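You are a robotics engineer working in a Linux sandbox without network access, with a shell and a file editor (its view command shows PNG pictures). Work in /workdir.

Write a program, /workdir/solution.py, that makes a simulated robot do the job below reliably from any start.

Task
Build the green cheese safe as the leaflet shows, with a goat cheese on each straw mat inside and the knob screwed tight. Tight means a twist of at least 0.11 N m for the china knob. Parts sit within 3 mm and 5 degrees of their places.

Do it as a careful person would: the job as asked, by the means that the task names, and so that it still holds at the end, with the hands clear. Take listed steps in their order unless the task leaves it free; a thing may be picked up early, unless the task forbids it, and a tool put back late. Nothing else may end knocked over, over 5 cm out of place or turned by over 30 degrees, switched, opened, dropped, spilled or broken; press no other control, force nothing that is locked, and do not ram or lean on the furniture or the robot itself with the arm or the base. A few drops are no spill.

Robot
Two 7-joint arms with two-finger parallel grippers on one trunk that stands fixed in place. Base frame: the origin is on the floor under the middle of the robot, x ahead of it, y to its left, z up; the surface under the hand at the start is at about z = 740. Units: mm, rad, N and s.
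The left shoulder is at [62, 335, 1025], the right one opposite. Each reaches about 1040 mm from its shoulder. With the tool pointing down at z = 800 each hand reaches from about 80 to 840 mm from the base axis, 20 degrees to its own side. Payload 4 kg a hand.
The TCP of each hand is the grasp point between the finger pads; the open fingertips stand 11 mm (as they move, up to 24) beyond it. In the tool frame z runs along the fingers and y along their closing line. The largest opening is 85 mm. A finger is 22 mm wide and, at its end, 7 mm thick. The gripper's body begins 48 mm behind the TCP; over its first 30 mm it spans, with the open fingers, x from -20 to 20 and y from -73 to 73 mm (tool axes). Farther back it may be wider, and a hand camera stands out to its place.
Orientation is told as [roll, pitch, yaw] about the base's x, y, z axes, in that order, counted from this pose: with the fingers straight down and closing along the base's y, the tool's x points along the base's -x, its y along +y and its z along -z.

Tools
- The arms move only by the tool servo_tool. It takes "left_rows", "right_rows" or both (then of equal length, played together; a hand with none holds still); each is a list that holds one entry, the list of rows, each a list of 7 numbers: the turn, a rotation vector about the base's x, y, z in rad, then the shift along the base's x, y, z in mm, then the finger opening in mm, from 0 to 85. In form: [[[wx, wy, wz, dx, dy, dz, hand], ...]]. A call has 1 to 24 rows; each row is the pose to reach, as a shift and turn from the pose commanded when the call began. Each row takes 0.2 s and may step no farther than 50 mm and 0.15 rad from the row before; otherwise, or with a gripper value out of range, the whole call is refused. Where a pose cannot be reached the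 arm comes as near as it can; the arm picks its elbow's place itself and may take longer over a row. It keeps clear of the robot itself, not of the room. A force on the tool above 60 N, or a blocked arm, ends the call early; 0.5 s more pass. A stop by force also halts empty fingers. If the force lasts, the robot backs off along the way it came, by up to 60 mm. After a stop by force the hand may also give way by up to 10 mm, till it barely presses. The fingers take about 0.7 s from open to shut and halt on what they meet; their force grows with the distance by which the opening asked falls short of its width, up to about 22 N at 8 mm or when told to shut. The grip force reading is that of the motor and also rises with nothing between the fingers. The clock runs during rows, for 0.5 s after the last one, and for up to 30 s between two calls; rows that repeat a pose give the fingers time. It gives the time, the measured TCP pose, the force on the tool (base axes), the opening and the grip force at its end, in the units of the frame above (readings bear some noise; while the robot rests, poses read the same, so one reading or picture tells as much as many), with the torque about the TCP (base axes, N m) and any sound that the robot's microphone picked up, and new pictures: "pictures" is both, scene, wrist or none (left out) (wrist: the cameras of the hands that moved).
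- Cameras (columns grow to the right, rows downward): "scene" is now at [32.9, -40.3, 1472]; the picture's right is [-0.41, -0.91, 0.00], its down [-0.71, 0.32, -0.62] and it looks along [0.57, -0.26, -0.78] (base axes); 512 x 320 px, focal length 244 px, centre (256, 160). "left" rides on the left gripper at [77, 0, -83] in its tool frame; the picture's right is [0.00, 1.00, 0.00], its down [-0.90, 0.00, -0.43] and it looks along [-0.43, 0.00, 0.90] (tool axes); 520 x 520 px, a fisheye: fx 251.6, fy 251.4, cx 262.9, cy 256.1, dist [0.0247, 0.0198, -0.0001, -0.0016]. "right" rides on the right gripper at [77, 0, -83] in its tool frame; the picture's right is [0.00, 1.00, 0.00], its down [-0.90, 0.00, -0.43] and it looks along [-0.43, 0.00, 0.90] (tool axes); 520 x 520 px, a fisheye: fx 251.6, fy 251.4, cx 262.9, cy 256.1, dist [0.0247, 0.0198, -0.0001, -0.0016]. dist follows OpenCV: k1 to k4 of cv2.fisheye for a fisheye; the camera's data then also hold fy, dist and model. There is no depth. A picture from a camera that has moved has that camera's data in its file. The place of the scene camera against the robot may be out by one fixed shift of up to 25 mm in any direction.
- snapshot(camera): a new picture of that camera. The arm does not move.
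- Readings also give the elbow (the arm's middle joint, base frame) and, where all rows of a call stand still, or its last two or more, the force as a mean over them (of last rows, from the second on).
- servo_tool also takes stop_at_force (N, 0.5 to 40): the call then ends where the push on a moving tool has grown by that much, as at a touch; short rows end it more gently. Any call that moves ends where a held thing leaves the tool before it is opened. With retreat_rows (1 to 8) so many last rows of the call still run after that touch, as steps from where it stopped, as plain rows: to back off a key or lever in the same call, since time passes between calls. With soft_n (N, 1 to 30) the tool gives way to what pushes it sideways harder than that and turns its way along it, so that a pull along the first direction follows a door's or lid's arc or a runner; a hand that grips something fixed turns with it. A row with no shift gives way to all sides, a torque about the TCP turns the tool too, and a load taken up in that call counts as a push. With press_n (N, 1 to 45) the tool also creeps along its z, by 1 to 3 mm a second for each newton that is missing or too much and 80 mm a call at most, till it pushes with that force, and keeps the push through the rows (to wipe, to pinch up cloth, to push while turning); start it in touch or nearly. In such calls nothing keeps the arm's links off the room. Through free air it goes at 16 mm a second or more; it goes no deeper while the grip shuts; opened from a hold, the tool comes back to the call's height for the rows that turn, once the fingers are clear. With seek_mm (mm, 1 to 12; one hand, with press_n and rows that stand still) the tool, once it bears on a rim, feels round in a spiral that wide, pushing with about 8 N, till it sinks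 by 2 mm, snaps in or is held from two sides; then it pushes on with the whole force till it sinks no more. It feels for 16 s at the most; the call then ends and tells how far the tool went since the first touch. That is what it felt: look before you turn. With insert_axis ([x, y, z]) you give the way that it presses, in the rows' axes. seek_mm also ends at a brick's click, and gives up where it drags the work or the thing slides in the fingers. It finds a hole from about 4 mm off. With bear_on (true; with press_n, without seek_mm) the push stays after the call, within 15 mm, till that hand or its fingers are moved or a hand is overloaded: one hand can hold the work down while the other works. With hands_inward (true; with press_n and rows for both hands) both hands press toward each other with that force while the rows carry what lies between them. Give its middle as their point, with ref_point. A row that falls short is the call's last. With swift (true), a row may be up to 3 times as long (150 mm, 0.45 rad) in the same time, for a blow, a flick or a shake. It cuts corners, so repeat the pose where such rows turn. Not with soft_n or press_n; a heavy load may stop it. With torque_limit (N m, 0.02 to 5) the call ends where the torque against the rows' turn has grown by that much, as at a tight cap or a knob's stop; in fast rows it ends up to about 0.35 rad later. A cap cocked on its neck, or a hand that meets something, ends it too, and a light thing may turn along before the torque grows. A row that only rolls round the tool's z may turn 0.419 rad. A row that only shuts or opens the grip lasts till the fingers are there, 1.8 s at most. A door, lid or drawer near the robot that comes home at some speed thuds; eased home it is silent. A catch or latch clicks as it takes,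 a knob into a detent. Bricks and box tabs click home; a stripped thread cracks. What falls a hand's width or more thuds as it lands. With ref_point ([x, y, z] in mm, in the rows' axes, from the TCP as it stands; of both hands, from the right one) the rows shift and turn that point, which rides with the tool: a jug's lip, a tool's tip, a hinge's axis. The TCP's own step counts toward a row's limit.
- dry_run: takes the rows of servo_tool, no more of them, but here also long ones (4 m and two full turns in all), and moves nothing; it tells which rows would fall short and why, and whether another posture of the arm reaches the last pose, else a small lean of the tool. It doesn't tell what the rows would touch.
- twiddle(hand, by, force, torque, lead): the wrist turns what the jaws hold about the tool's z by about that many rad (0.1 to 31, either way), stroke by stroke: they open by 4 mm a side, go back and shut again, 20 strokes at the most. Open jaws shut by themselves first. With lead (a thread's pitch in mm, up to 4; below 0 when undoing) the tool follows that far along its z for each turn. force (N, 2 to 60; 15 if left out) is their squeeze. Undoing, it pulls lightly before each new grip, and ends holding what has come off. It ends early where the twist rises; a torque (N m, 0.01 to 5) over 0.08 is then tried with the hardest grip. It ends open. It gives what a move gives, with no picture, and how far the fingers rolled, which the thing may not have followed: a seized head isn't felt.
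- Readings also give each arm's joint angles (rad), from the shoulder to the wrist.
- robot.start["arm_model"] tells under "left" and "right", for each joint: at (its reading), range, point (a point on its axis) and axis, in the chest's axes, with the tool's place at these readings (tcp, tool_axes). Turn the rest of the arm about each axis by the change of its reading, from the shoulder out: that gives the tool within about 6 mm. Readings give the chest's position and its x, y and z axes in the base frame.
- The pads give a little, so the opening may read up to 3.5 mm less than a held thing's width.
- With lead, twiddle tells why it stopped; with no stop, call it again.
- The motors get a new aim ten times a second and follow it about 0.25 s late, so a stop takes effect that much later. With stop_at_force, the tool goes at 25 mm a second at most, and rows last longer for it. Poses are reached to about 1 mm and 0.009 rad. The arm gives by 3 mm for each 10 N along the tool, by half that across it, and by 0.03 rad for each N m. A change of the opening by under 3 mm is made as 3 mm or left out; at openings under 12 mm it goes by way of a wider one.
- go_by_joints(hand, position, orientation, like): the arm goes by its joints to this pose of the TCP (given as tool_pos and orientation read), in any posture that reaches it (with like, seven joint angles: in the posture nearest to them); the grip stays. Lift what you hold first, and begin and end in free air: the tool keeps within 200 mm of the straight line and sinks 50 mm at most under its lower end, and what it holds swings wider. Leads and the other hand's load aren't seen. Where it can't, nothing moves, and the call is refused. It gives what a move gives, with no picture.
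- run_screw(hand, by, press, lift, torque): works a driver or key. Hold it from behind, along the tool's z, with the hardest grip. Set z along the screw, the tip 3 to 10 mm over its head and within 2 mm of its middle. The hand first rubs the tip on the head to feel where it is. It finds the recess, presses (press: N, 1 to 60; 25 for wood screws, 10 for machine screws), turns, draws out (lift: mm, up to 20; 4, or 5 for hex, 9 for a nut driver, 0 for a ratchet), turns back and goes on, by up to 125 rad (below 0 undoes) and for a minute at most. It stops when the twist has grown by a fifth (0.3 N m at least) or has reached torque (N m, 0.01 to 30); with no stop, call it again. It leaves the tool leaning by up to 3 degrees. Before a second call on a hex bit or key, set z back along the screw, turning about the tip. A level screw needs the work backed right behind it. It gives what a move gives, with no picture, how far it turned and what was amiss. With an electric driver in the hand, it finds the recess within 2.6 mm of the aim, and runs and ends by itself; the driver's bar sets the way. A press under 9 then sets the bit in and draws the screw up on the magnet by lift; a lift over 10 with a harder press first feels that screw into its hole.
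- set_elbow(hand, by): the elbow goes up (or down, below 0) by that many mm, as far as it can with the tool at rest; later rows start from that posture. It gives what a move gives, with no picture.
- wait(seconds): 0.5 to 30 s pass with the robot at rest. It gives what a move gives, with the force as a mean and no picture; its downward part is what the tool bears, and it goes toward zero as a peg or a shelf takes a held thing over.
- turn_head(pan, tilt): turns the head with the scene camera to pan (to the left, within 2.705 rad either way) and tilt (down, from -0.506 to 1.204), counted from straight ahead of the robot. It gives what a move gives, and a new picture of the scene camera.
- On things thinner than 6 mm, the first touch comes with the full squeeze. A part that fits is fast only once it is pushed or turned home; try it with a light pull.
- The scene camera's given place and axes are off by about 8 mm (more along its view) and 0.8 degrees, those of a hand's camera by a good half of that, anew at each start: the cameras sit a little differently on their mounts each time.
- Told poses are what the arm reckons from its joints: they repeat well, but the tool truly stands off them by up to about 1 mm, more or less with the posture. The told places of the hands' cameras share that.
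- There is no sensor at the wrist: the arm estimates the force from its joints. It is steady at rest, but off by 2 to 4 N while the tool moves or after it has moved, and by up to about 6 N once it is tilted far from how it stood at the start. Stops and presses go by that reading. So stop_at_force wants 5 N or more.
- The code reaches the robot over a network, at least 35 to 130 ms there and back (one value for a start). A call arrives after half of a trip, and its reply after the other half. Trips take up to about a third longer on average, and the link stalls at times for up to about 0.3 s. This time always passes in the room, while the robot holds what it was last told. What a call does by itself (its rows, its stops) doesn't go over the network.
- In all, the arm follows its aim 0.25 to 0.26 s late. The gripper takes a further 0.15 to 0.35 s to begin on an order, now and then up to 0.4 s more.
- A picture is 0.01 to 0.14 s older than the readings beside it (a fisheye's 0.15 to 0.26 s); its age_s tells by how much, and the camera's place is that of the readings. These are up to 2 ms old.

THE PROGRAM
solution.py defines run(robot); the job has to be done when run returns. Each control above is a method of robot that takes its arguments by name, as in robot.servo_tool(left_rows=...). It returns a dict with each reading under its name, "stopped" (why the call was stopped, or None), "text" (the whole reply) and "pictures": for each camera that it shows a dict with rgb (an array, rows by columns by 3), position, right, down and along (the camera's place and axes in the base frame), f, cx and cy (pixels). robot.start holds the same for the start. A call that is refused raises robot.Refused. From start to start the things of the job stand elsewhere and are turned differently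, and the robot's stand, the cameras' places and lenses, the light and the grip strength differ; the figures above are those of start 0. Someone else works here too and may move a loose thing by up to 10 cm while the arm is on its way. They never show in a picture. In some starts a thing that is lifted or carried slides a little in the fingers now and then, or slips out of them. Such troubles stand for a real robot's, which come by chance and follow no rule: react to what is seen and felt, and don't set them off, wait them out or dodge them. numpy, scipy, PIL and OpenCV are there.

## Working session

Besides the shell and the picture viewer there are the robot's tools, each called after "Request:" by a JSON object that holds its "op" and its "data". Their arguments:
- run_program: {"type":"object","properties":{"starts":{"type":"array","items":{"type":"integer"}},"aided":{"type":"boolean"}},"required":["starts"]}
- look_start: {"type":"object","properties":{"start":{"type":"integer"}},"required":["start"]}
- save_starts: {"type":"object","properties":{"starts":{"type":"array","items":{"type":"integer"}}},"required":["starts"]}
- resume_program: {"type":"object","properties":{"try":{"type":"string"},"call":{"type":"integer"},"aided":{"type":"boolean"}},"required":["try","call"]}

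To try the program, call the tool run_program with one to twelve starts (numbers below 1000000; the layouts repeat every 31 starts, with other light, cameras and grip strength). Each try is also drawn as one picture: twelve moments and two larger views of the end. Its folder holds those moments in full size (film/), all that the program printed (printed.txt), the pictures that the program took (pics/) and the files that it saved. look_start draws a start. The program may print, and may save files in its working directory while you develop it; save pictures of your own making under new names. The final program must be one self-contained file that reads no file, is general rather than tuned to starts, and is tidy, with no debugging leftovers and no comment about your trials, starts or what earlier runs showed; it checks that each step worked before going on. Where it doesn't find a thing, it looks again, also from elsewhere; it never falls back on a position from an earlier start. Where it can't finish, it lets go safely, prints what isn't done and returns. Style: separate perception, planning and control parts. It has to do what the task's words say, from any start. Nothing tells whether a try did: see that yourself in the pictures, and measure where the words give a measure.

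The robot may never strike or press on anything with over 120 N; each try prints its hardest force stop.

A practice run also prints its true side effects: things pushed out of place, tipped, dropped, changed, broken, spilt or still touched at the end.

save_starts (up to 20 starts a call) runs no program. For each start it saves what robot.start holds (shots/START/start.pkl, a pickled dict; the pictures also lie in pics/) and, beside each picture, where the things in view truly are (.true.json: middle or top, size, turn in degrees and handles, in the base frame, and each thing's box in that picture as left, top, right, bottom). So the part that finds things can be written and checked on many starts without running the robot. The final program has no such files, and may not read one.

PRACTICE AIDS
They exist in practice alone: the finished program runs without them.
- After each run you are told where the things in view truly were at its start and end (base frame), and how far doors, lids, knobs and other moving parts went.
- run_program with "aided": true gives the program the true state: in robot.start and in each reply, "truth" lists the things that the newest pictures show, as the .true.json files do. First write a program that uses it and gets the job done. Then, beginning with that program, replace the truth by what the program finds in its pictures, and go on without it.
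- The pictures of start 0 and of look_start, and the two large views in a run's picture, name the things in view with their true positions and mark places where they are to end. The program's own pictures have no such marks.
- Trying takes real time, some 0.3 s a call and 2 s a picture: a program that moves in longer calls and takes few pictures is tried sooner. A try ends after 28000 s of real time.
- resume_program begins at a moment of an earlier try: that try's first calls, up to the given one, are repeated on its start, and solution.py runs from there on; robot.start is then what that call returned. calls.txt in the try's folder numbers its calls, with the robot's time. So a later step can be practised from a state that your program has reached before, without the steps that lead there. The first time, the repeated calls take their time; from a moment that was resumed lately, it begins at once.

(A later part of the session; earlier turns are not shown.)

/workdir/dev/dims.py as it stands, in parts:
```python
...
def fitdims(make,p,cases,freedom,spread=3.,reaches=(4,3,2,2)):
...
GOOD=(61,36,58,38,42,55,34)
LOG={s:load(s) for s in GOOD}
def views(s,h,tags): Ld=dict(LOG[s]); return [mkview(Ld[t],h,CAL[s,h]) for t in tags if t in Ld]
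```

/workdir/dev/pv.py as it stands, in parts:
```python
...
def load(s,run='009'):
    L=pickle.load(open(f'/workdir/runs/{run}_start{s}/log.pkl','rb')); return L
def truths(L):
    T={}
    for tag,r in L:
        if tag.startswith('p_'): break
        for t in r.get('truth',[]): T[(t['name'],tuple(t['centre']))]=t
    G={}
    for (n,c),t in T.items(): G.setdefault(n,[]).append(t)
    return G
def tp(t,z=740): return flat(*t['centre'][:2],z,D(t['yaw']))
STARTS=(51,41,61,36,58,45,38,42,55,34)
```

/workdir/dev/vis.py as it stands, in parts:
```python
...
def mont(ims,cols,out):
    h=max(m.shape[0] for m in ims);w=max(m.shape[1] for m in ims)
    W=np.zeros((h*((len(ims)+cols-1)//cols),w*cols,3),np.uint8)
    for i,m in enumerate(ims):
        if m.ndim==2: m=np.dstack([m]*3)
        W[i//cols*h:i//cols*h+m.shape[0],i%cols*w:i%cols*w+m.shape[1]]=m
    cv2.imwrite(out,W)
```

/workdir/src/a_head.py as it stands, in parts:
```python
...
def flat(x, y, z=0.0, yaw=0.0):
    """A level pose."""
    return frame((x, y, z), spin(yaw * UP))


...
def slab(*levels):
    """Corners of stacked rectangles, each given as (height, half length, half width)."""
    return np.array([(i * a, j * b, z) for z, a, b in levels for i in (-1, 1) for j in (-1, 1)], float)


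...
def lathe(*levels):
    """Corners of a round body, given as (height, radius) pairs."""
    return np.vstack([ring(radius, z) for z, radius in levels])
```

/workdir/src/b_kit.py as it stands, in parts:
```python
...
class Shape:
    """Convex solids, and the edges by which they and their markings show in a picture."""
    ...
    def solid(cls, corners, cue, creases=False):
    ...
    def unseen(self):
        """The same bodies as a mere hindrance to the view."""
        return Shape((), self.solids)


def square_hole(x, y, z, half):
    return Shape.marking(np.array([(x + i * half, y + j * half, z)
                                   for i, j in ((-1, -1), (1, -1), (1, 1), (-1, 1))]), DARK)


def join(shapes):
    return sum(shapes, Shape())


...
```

View /workdir/v/a.png

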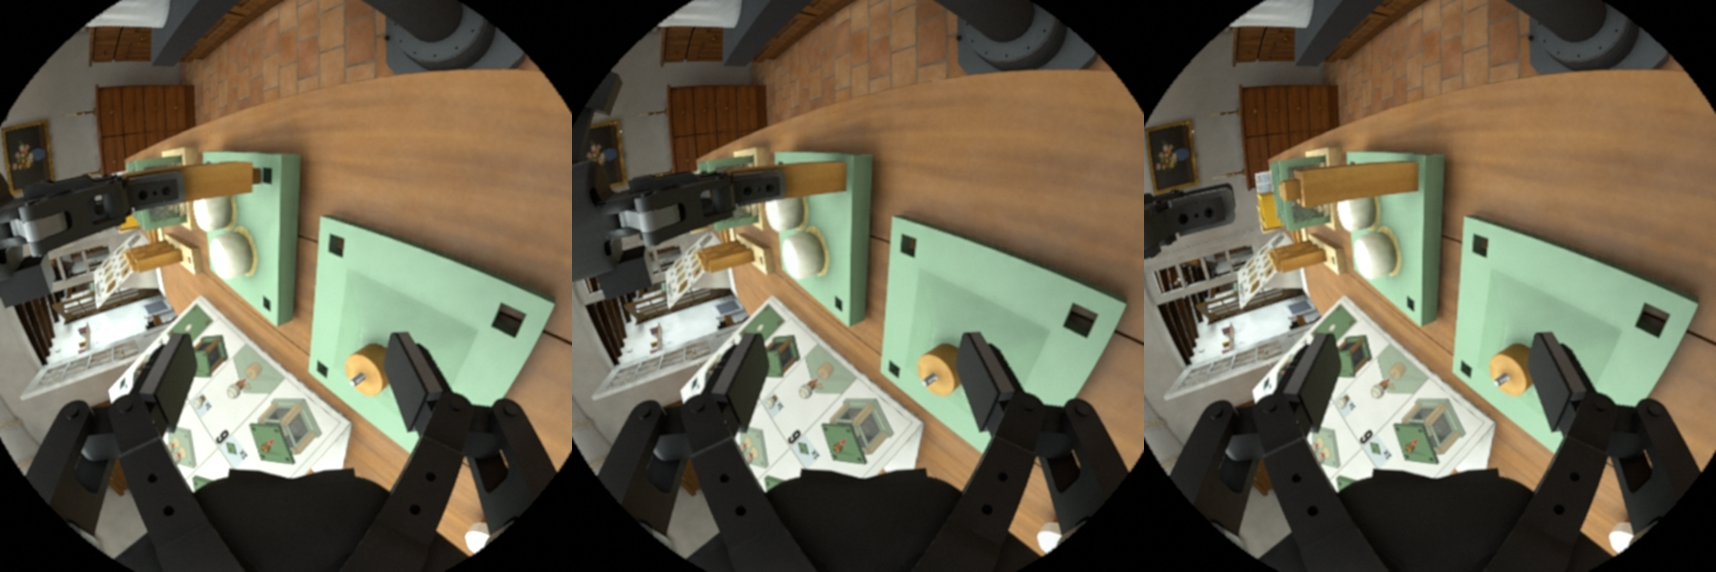

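```bash
cd /workdir; cat > dev/t8.py <<'E'
from dims import *
for s in range(31):
    r=pickle.load(open(f'/workdir/shots/{s}/start.pkl','rb')); print(s,np.round(r['left_tool_pos']),np.round(r['left_joint angles'],1),np.round(r['right_tool_pos']),np.round(r['right_joint angles'],1))
for s in STARTS:
    L=load(s)
    for tag,r in L[:2]: print(s,tag,np.round(r['left_tool_pos']),np.round(r['left_joint angles'],2),np.round(r['right_tool_pos']),np.round(r['right_joint angles'],2), [k for k in r if 'allow' in k])
for tag,r in load(38): print(tag,np.round(r['right_tool_pos']),r['right_orientation'],np.round(r['right_joint angles'],2),np.round(r['right_elbow']))
E
python3 dev/t8.py
```

```text
0 [458.  38. 989.] [ 0.4  0.5 -0.3  1.4  0.2  1.3  2.4] [ 423. -342. 1096.] [ 2.1 -0.6  1.3  1.6  0.6  1.7  2.5]
1 [ 414.  200. 1074.] [-0.1  0.2 -0.5  1.6  0.1  1.4  2.7] [ 512. -181. 1034.] [-0.2  0.5 -0.8  1.4  0.4  1.4  2.5]
2 [ 444.  121. 1049.] [ 0.1  0.4 -0.5  1.5  0.2  1.4  2.5] [ 462. -285. 1090.] [-0.7  0.5 -1.4  1.4  0.5  1.6  2.5]
3 [545. 311. 991.] [-0.4  0.6 -0.8  1.4  0.4  1.3  2.8] [ 426. -175. 1089.] [-0.3  0.3 -1.   1.5  0.3  1.5  2.5]
4 [ 489.  238. 1025.] [-0.5  0.6 -1.3  1.5  0.6  1.5  2.4] [ 505. -199. 1028.] [-0.3  0.5 -0.9  1.4  0.4  1.4  2.5]
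5 [487. 240. 997.] [-0.2  0.4 -0.6  1.6  0.2  1.2  2.7] [ 432. -157. 1080.] [-0.1  0.3 -0.8  1.5  0.2  1.5  2.5]
6 [ 435.  148. 1094.] [ 0.2  0.3 -0.4  1.4  0.1  1.5  2.6] [ 472. -271. 1012.] [-0.6  0.6 -1.3  1.6  0.6  1.4  2.4]
7 [ 515.  174. 1018.] [-0.1  0.5 -0.7  1.4  0.3  1.4  2.5] [ 470. -274. 1023.] [-0.7  0.6 -1.3  1.6  0.6  1.4  2.5]
8 [ 487.  241. 1060.] [-0.5  0.6 -1.2  1.4  0.5  1.5  2.4] [ 305. -576. 1085.] [-0.7  0.1  0.1  1.6 -0.   1.4 -2.3]
9 [ 520.  157. 1036.] [-0.   0.5 -0.7  1.3  0.3  1.4  2.5] [ 487. -242. 1046.] [-0.5  0.5 -1.1  1.5  0.5  1.4  2.5]
10 [ 437.  144. 1046.] [ 0.1  0.3 -0.4  1.5  0.1  1.3  2.6] [ 481. -253. 1038.] [-0.6  0.6 -1.2  1.5  0.5  1.4  2.4]
11 [ 501.  211. 1003.] [-0.4  0.7 -1.2  1.5  0.6  1.4  2.3] [ 443. -122. 1052.] [ 0.1  0.4 -0.6  1.4  0.2  1.4  2.4]
12 [ 502.  210. 1037.] [-0.1  0.4 -0.6  1.4  0.2  1.4  2.7] [ 369. -686. 1043.] [-0.7  0.4  0.3  1.4 -0.1  1.4 -2.2]
13 [ 500.  213. 1013.] [-0.2  0.5 -0.7  1.5  0.3  1.3  2.6] [ 515. -172. 1007.] [-0.1  0.5 -0.7  1.4  0.4  1.3  2.5]
14 [ 426.  174. 1094.] [-0.3  0.4 -1.1  1.4  0.3  1.5  2.4] [ 490. -235. 1001.] [-0.4  0.6 -1.   1.6  0.5  1.3  2.5]
15 [ 448.  108. 1063.] [ 0.2  0.4 -0.5  1.4  0.2  1.4  2.5] [ 443. -314. 1067.] [-0.9  0.6 -1.6  1.6  0.6  1.6  2.5]
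16 [ 424.  180. 1088.] [ 0.1  0.2 -0.4  1.5  0.1  1.4  2.7] [ 500. -213. 1052.] [-0.3  0.5 -1.   1.4  0.4  1.5  2.5]
17 [ 428.  169. 1083.] [-0.2  0.3 -0.9  1.5  0.3  1.5  2.5] [ 467. -278. 1051.] [-0.7  0.6 -1.4  1.5  0.6  1.5  2.4]
18 [ 440.  133. 1055.] [ 0.1  0.3 -0.5  1.5  0.2  1.4  2.5] [ 500. -214. 1028.] [-0.4  0.6 -1.1  1.4  0.5  1.4  2.4]
19 [ 511.  184. 1024.] [-0.1  0.5 -0.7  1.4  0.3  1.4  2.5] [ 490. -236.  992.] [-0.4  0.6 -1.   1.6  0.5  1.3  2.5]
20 [ 516.  169. 1011.] [-0.1  0.5 -0.7  1.4  0.3  1.3  2.5] [ 488. -239. 1012.] [-0.4  0.5 -1.1  1.5  0.5  1.3  2.5]
21 [ 496.  222. 1036.] [-0.3  0.5 -0.9  1.4  0.4  1.4  2.6] [ 496. -223. 1050.] [-0.4  0.5 -1.   1.4  0.4  1.5  2.5]
22 [ 443.  123. 1048.] [ 0.1  0.4 -0.5  1.5  0.2  1.4  2.5] [ 453. -301. 1056.] [-0.8  0.6 -1.5  1.6  0.6  1.5  2.4]
23 [ 431.  161. 1060.] [-0.   0.3 -0.6  1.5  0.2  1.4  2.5] [ 470. -274. 1015.] [-0.7  0.7 -1.4  1.6  0.7  1.5  2.3]
24 [ 442.  127. 1086.] [ 0.1  0.3 -0.5  1.4  0.2  1.5  2.5] [ 496. -222. 1036.] [-0.4  0.6 -1.1  1.4  0.5  1.4  2.5]
25 [ 512.  182. 1047.] [-0.1  0.5 -0.7  1.3  0.3  1.4  2.6] [ 494. -227. 1021.] [-0.4  0.5 -1.   1.5  0.5  1.4  2.5]
26 [ 455.   70. 1074.] [ 0.4  0.4 -0.3  1.3  0.1  1.5  2.4] [ 444. -314. 1047.] [-0.9  0.7 -1.6  1.6  0.7  1.5  2.4]
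27 [ 444.  122. 1091.] [ 0.2  0.3 -0.5  1.3  0.2  1.5  2.5] [ 386. -673. 1031.] [-0.6  0.4  0.3  1.4 -0.1  1.4 -2.2]
28 [ 475.  262. 1017.] [-0.5  0.5 -1.   1.6  0.4  1.3  2.6] [ 505. -201. 1040.] [-0.3  0.5 -0.9  1.4  0.4  1.4  2.5]
29 [ 503.  207. 1056.] [-0.1  0.4 -0.6  1.4  0.2  1.4  2.7] [ 495. -224.  996.] [-0.4  0.6 -1.1  1.5  0.5  1.3  2.4]
30 [ 420.  188. 1068.] [-0.1  0.2 -0.6  1.6  0.1  1.4  2.6] [ 432. -621. 1050.] [-0.3  0.4  0.5  1.4 -0.2  1.4 -2.3]
51 start [ 435.  149. 1078.] [ 0.15  0.28 -0.41  1.45  0.11  1.44  2.58] [ 290. -590. 1051.] [-0.9   0.11 -0.06  1.73  0.01  1.3  -2.3 ] []
51 A [ 500.  330. 1010.] [-0.2   0.36 -0.28  1.54  0.1   1.25  2.9 ] [ 500. -330. 1010.] [ 0.44  0.38  0.64  1.57 -0.24  1.27 -3.05] ["left joints allow a turn about the tool's z of", "right joints allow a turn about the tool's z of"]
41 start [ 512.  181. 1012.] [-0.14  0.53 -0.75  1.4   0.37  1.35  2.52] [ 313. -568. 1073.] [-0.69  0.09  0.08  1.68 -0.01  1.38 -2.38] []
41 A [ 500.  330. 1009.] [-0.49  0.44 -0.73  1.54  0.3   1.28  2.72] [ 500. -330. 1010.] [ 0.45  0.38  0.64  1.57 -0.23  1.27 -3.06] ["left joints allow a turn about the tool's z of", "right joints allow a turn about the tool's z of"]
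61 start [ 497.  220. 1013.] [-0.31  0.51 -0.89  1.49  0.4   1.33  2.53] [ 501. -210. 1018.] [-0.32  0.55 -0.97  1.45  0.46  1.37  2.47] []
61 A [ 499.  331. 1010.] [-0.56  0.48 -0.86  1.54  0.37  1.3   2.65] [ 500. -330. 1010.] [-0.61  0.51 -0.95  1.53  0.42  1.32  2.6 ] ["left joints allow a turn about the tool's z of", "right joints allow a turn about the tool's z of"]
36 start [492. 230. 997.] [-0.21  0.44 -0.65  1.55  0.27  1.24  2.66] [ 494. -226. 1055.] [-0.42  0.55 -1.11  1.4   0.49  1.49  2.47] []
36 A [ 500.  330. 1010.] [-0.42  0.41 -0.6   1.54  0.24  1.27  2.78] [ 500. -330. 1010.] [-0.67  0.56 -1.08  1.53  0.5   1.35  2.54] ["left joints allow a turn about the tool's z of", "right joints allow a turn about the tool's z of"]
58 start [506. 197. 996.] [-0.11  0.48 -0.61  1.48  0.28  1.26  2.61] [ 465. -283. 1015.] [-0.72  0.7  -1.48  1.62  0.7   1.47  2.33] []
58 A [ 499.  331. 1010.] [-0.4   0.4  -0.57  1.54  0.22  1.26  2.79] [ 500. -330. 1010.] [-0.75  0.74 -1.4   1.53  0.72  1.49  2.33] ["left joints allow a turn about the tool's z of", "right joints allow a turn about the tool's z of"]
45 start [ 428.  168. 1079.] [-0.01  0.26 -0.56  1.49  0.14  1.43  2.59] [ 296. -585. 1073.] [-0.87  0.09 -0.04  1.67  0.    1.38 -2.32] []
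45 A [ 500.  330. 1009.] [-0.3   0.38 -0.43  1.54  0.17  1.26  2.83] [ 500. -329. 1010.] [ 0.45  0.38  0.64  1.57 -0.23  1.27 -3.06] ["left joints allow a turn about the tool's z of", "right joints allow a turn about the tool's z of"]
38 start [ 451.   92. 1074.] [ 0.3   0.38 -0.38  1.32  0.14  1.46  2.48] [ 451. -304. 1065.] [-0.82  0.6  -1.51  1.55  0.6   1.56  2.45] []
38 A [ 500.  330. 1010.] [-0.19  0.36 -0.26  1.54  0.09  1.25  2.91] [ 500. -330. 1010.] [-0.74  0.71 -1.35  1.52  0.69  1.46  2.36] ["left joints allow a turn about the tool's z of", "right joints allow a turn about the tool's z of"]
42 start [ 477.  260. 1000.] [-0.38  0.42 -0.79  1.61  0.31  1.24  2.67] [ 517. -167. 1040.] [-0.07  0.52 -0.71  1.3   0.34  1.43  2.52] []
42 A [ 500.  330. 1010.] [-0.5   0.44 -0.74  1.54  0.3   1.28  2.71] [ 500. -330. 1010.] [-0.46  0.42 -0.68  1.54  0.27  1.27  2.74] ["left joints allow a turn about the tool's z of", "right joints allow a turn about the tool's z of"]
55 start [ 438.  140. 1070.] [ 0.15  0.3  -0.43  1.45  0.13  1.41  2.56] [ 420. -188. 1087.] [-0.26  0.27 -0.83  1.5   0.2   1.45  2.56] []
55 A [ 500.  330. 1010.] [-0.22  0.37 -0.31  1.54  0.11  1.25  2.89] [ 500. -330. 1010.] [-0.47  0.44 -0.7   1.53  0.28  1.28  2.73] ["left joints allow a turn about the tool's z of", "right joints allow a turn about the tool's z of"]
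34 start [ 425.  176. 1097.] [-0.05  0.25 -0.58  1.45  0.14  1.48  2.61] [ 526. -137. 1025.] [ 0.04  0.56 -0.63  1.27  0.33  1.41  2.5 ] []
34 A [ 500.  331. 1010.] [-0.32  0.38 -0.45  1.54  0.17  1.25  2.83] [ 500. -330. 1010.] [-0.42  0.41 -0.61  1.54  0.24  1.27  2.77] ["left joints allow a turn about the tool's z of", "right joints allow a turn about the tool's z of"]
start [ 451. -304. 1065.] [0.0, -0.003, 0.0] [-0.82  0.6  -1.51  1.55  0.6   1.56  2.45] [ 211. -508. 1375.]
A [ 500. -330. 1010.] [0.0, 0.0, -0.152] [-0.74  0.71 -1.35  1.52  0.69  1.46  2.36] [ 251. -519. 1349.]
C [ 580. -299.  980.] [0.0, -0.3, -0.148] [-0.63  0.69 -1.25  1.64  0.93  1.13  2.17] [ 267. -494. 1353.]
B [ 540. -120.  990.] [0.0, 0.0, -0.003] [-0.13  0.84 -1.2   1.26  0.77  1.52  2.18] [ 364. -380. 1311.]
P1 [ 693. -297.  950.] [0.002, 0.0, -0.098] [-0.26  1.06 -1.1   0.79  0.89  1.63  2.62] [ 410. -431. 1236.]
P2 [ 579. -276.  930.] [-0.002, 0.0, -0.096] [-0.46  0.91 -1.2   1.38  0.84  1.4   2.32] [ 350. -486. 1288.]
P3 [583. -92. 900.] [-0.002, 0.002, -0.096] [-0.03  1.   -1.1   1.2   0.86  1.41  2.08] [ 411. -350. 1256.]
P4 [573. -92. 900.] [0.0, 0.0, -1.599] [ 0.05  0.87 -0.8   1.25  0.61  1.27  0.7 ] [ 378. -321. 1300.]
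P5 [523. -92. 900.] [-0.002, 0.0, -2.901] [ 0.18  0.69 -0.51  1.45  0.35  1.09 -0.51] [ 322. -289. 1351.]
p_above [ 711. -209.  905.] [0.0, 0.002, -1.553] [-0.04  1.09 -0.8   0.7   0.68  1.52  1.14] [ 430. -350. 1225.]
p_at [ 711. -209.  838.] [0.0, 0.002, -1.553] [-0.06  1.14 -0.77  0.82  0.7   1.38  1.1 ] [ 440. -358. 1204.]
p_grip [ 711. -209.  838.] [0.0, 0.002, -1.553] [-0.06  1.14 -0.77  0.82  0.7   1.38  1.1 ] [ 440. -358. 1204.]
p_lift [ 711. -208.  870.] [0.0, 0.002, -1.553] [-0.04  1.11 -0.77  0.77  0.68  1.44  1.12] [ 434. -354. 1216.]
p_over [524.   5. 866.] [0.0, 0.002, -1.553] [ 0.25  0.92 -0.79  1.27  0.65  1.2   0.53] [ 384. -256. 1284.]
p_in [525.   5. 846.] [-0.002, 0.004, -1.553] [ 0.24  0.95 -0.79  1.29  0.68  1.17  0.51] [ 392. -255. 1273.]
drag [497.   4. 845.] [0.011, 0.005, -1.55] [ 0.24  0.9  -0.79  1.4   0.68  1.11  0.45] [ 380. -258. 1289.]
drag [467.   4. 845.] [0.012, 0.005, -1.548] [ 0.25  0.86 -0.79  1.5   0.67  1.06  0.39] [ 368. -258. 1303.]
drag [437.   5. 844.] [0.011, 0.005, -1.55] [ 0.27  0.82 -0.79  1.58  0.67  1.01  0.33] [ 356. -256. 1315.]
open [437.   5. 844.] [0.011, 0.007, -1.548] [ 0.27  0.82 -0.79  1.58  0.67  1.01  0.33] [ 356. -256. 1315.]
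up [434.   5. 923.] [0.002, 0.0, -1.55] [ 0.25  0.72 -0.85  1.48  0.56  1.2   0.41] [ 327. -270. 1344.]
```

```bash
cd /workdir; cat > dev/t9.py <<'E'
from dims import *
import pv
def post(half,body): return Shape.solid(slab((0,half,half),(body,half,half)),WOOD,True)+Shape.solid(slab((body,7,7),(body+11,7,7),(body+14,4.8,4.8)),WOOD)
def panel(half,H,t): return Shape.solid(slab((0,half,t),(H-2,half,t),(H,half-2,t-1.5)),GREEN)
def floor(half,H,hole): return Shape.solid(slab((0,half,half),(H,half,half)),GREEN,True)+join(square_hole(x,y,H,hole) for x,y in CORNERS)
def cheese(r): return Shape.solid(lathe((0,r-4.5),(5,r),(27,r),(32,r-4.5)),WHITE)
for g,bl in ((1,12),(1.6,7),(2.2,4)):
    pv.BLACK_LEVEL=bl; pv.EDGE_STEP=.05*g
    def vs(s,h,tags):
        V=views(s,h,tags)
        for v in V: v.rgb=cv2.GaussianBlur((255*(v.raw/255.)**g).astype(np.float32),(0,0),.6)
        return V
    print('gamma',g)
    C=[];C2=[];C3=[];C4=[]
    for s in GOOD:
        G=truths(LOG[s]); V=vs(s,'right',('P1','P2','p_above','C')); V2=vs(s,'right',('P1','P2','P3','B','C')); V3=vs(s,'left',('P1','P2','P3','P4','B','C','A'))
        for t in G['grooved post']:
            C.append([V,tp(t,760),join(POST.at(tp(u,760)).unseen() for u in G['grooved post'] if u is not t)+join(PANEL.at(tp(u,745)).unseen() for u in G['gauze panel'])])
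        for t in G['gauze panel']:
            C2.append([V2,tp(t,745),join(PANEL.at(tp(u,745)).unseen() for u in G['gauze panel'] if u is not t)+RACK.at(tp(G['panel holder'][0])@flat(0,0,0,QUARTER)).unseen()])
        C3.append([vs(s,'right',('B','P3','P4','P5')),tp(G['cheese safe floor'][0]),Shape()])
        for t in G['goat cheese']: C4.append([V3,tp(t),Shape()])
    fitdims(post,dict(half=13,body=100),C,(3,3,0,0,0,.05),reaches=(3,2))
    fitdims(panel,dict(half=59.5,H=99,t=3),C2,(3,3,0,0,0,.05),reaches=(3,2))
    fitdims(floor,dict(half=88,H=28,hole=7.3),C3,(3,3,0,0,0,.05),reaches=(3,2))
    fitdims(cheese,dict(r=25),C4,(5,5,0,0,0,0),reaches=(3,2))
ims=[]
def crop(f,box,sc=4):
    r=pickle.load(open(f,'rb')); im=list(r['pictures'].values())[0]['rgb'][::-1,::-1,::-1]; return cv2.resize(im[box[1]:box[3],box[0]:box[2]],None,fx=sc,fy=sc,interpolation=cv2.INTER_CUBIC)
r6='/workdir/runs/006_start1/'
mont([crop(r6+'n_at0.pkl',(200,90,310,380),3),crop(r6+'n_over0.pkl',(200,100,310,390),3),crop(r6+'n_in0.pkl',(200,100,310,390),3),crop(r6+'k_held.pkl',(200,140,310,300),3),crop(r6+'k_side.pkl',(200,280,310,420),3)],5,'/workdir/v/a.png')
E
python3 dev/t9.py
```

```text
gamma 1
{'half': (12.61, 0.02), 'body': (99.76, 0.07)} rms 0.37
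{'half': (59.27, 0.03), 'H': (98.67, 0.07), 't': (2.7, 0.03)} rms 0.35
{'half': (88.17, 0.04), 'H': (27.8, 0.08), 'hole': (7.16, 0.04)} rms 0.29
{'r': (25.2, 0.04)} rms 0.36
gamma 1.6
{'half': (12.71, 0.02), 'body': (99.77, 0.07)} rms 0.35
{'half': (59.33, 0.03), 'H': (98.53, 0.07), 't': (2.72, 0.03)} rms 0.34
{'half': (88.14, 0.04), 'H': (27.78, 0.08), 'hole': (7.22, 0.04)} rms 0.29
{'r': (25.13, 0.04)} rms 0.36
gamma 2.2
{'half': (12.84, 0.02), 'body': (99.77, 0.07)} rms 0.33
{'half': (59.45, 0.03), 'H': (98.38, 0.07), 't': (2.74, 0.03)} rms 0.34
{'half': (88.11, 0.04), 'H': (27.73, 0.08), 'hole': (7.29, 0.04)} rms 0.29
{'r': (25.04, 0.04)} rms 0.36
```

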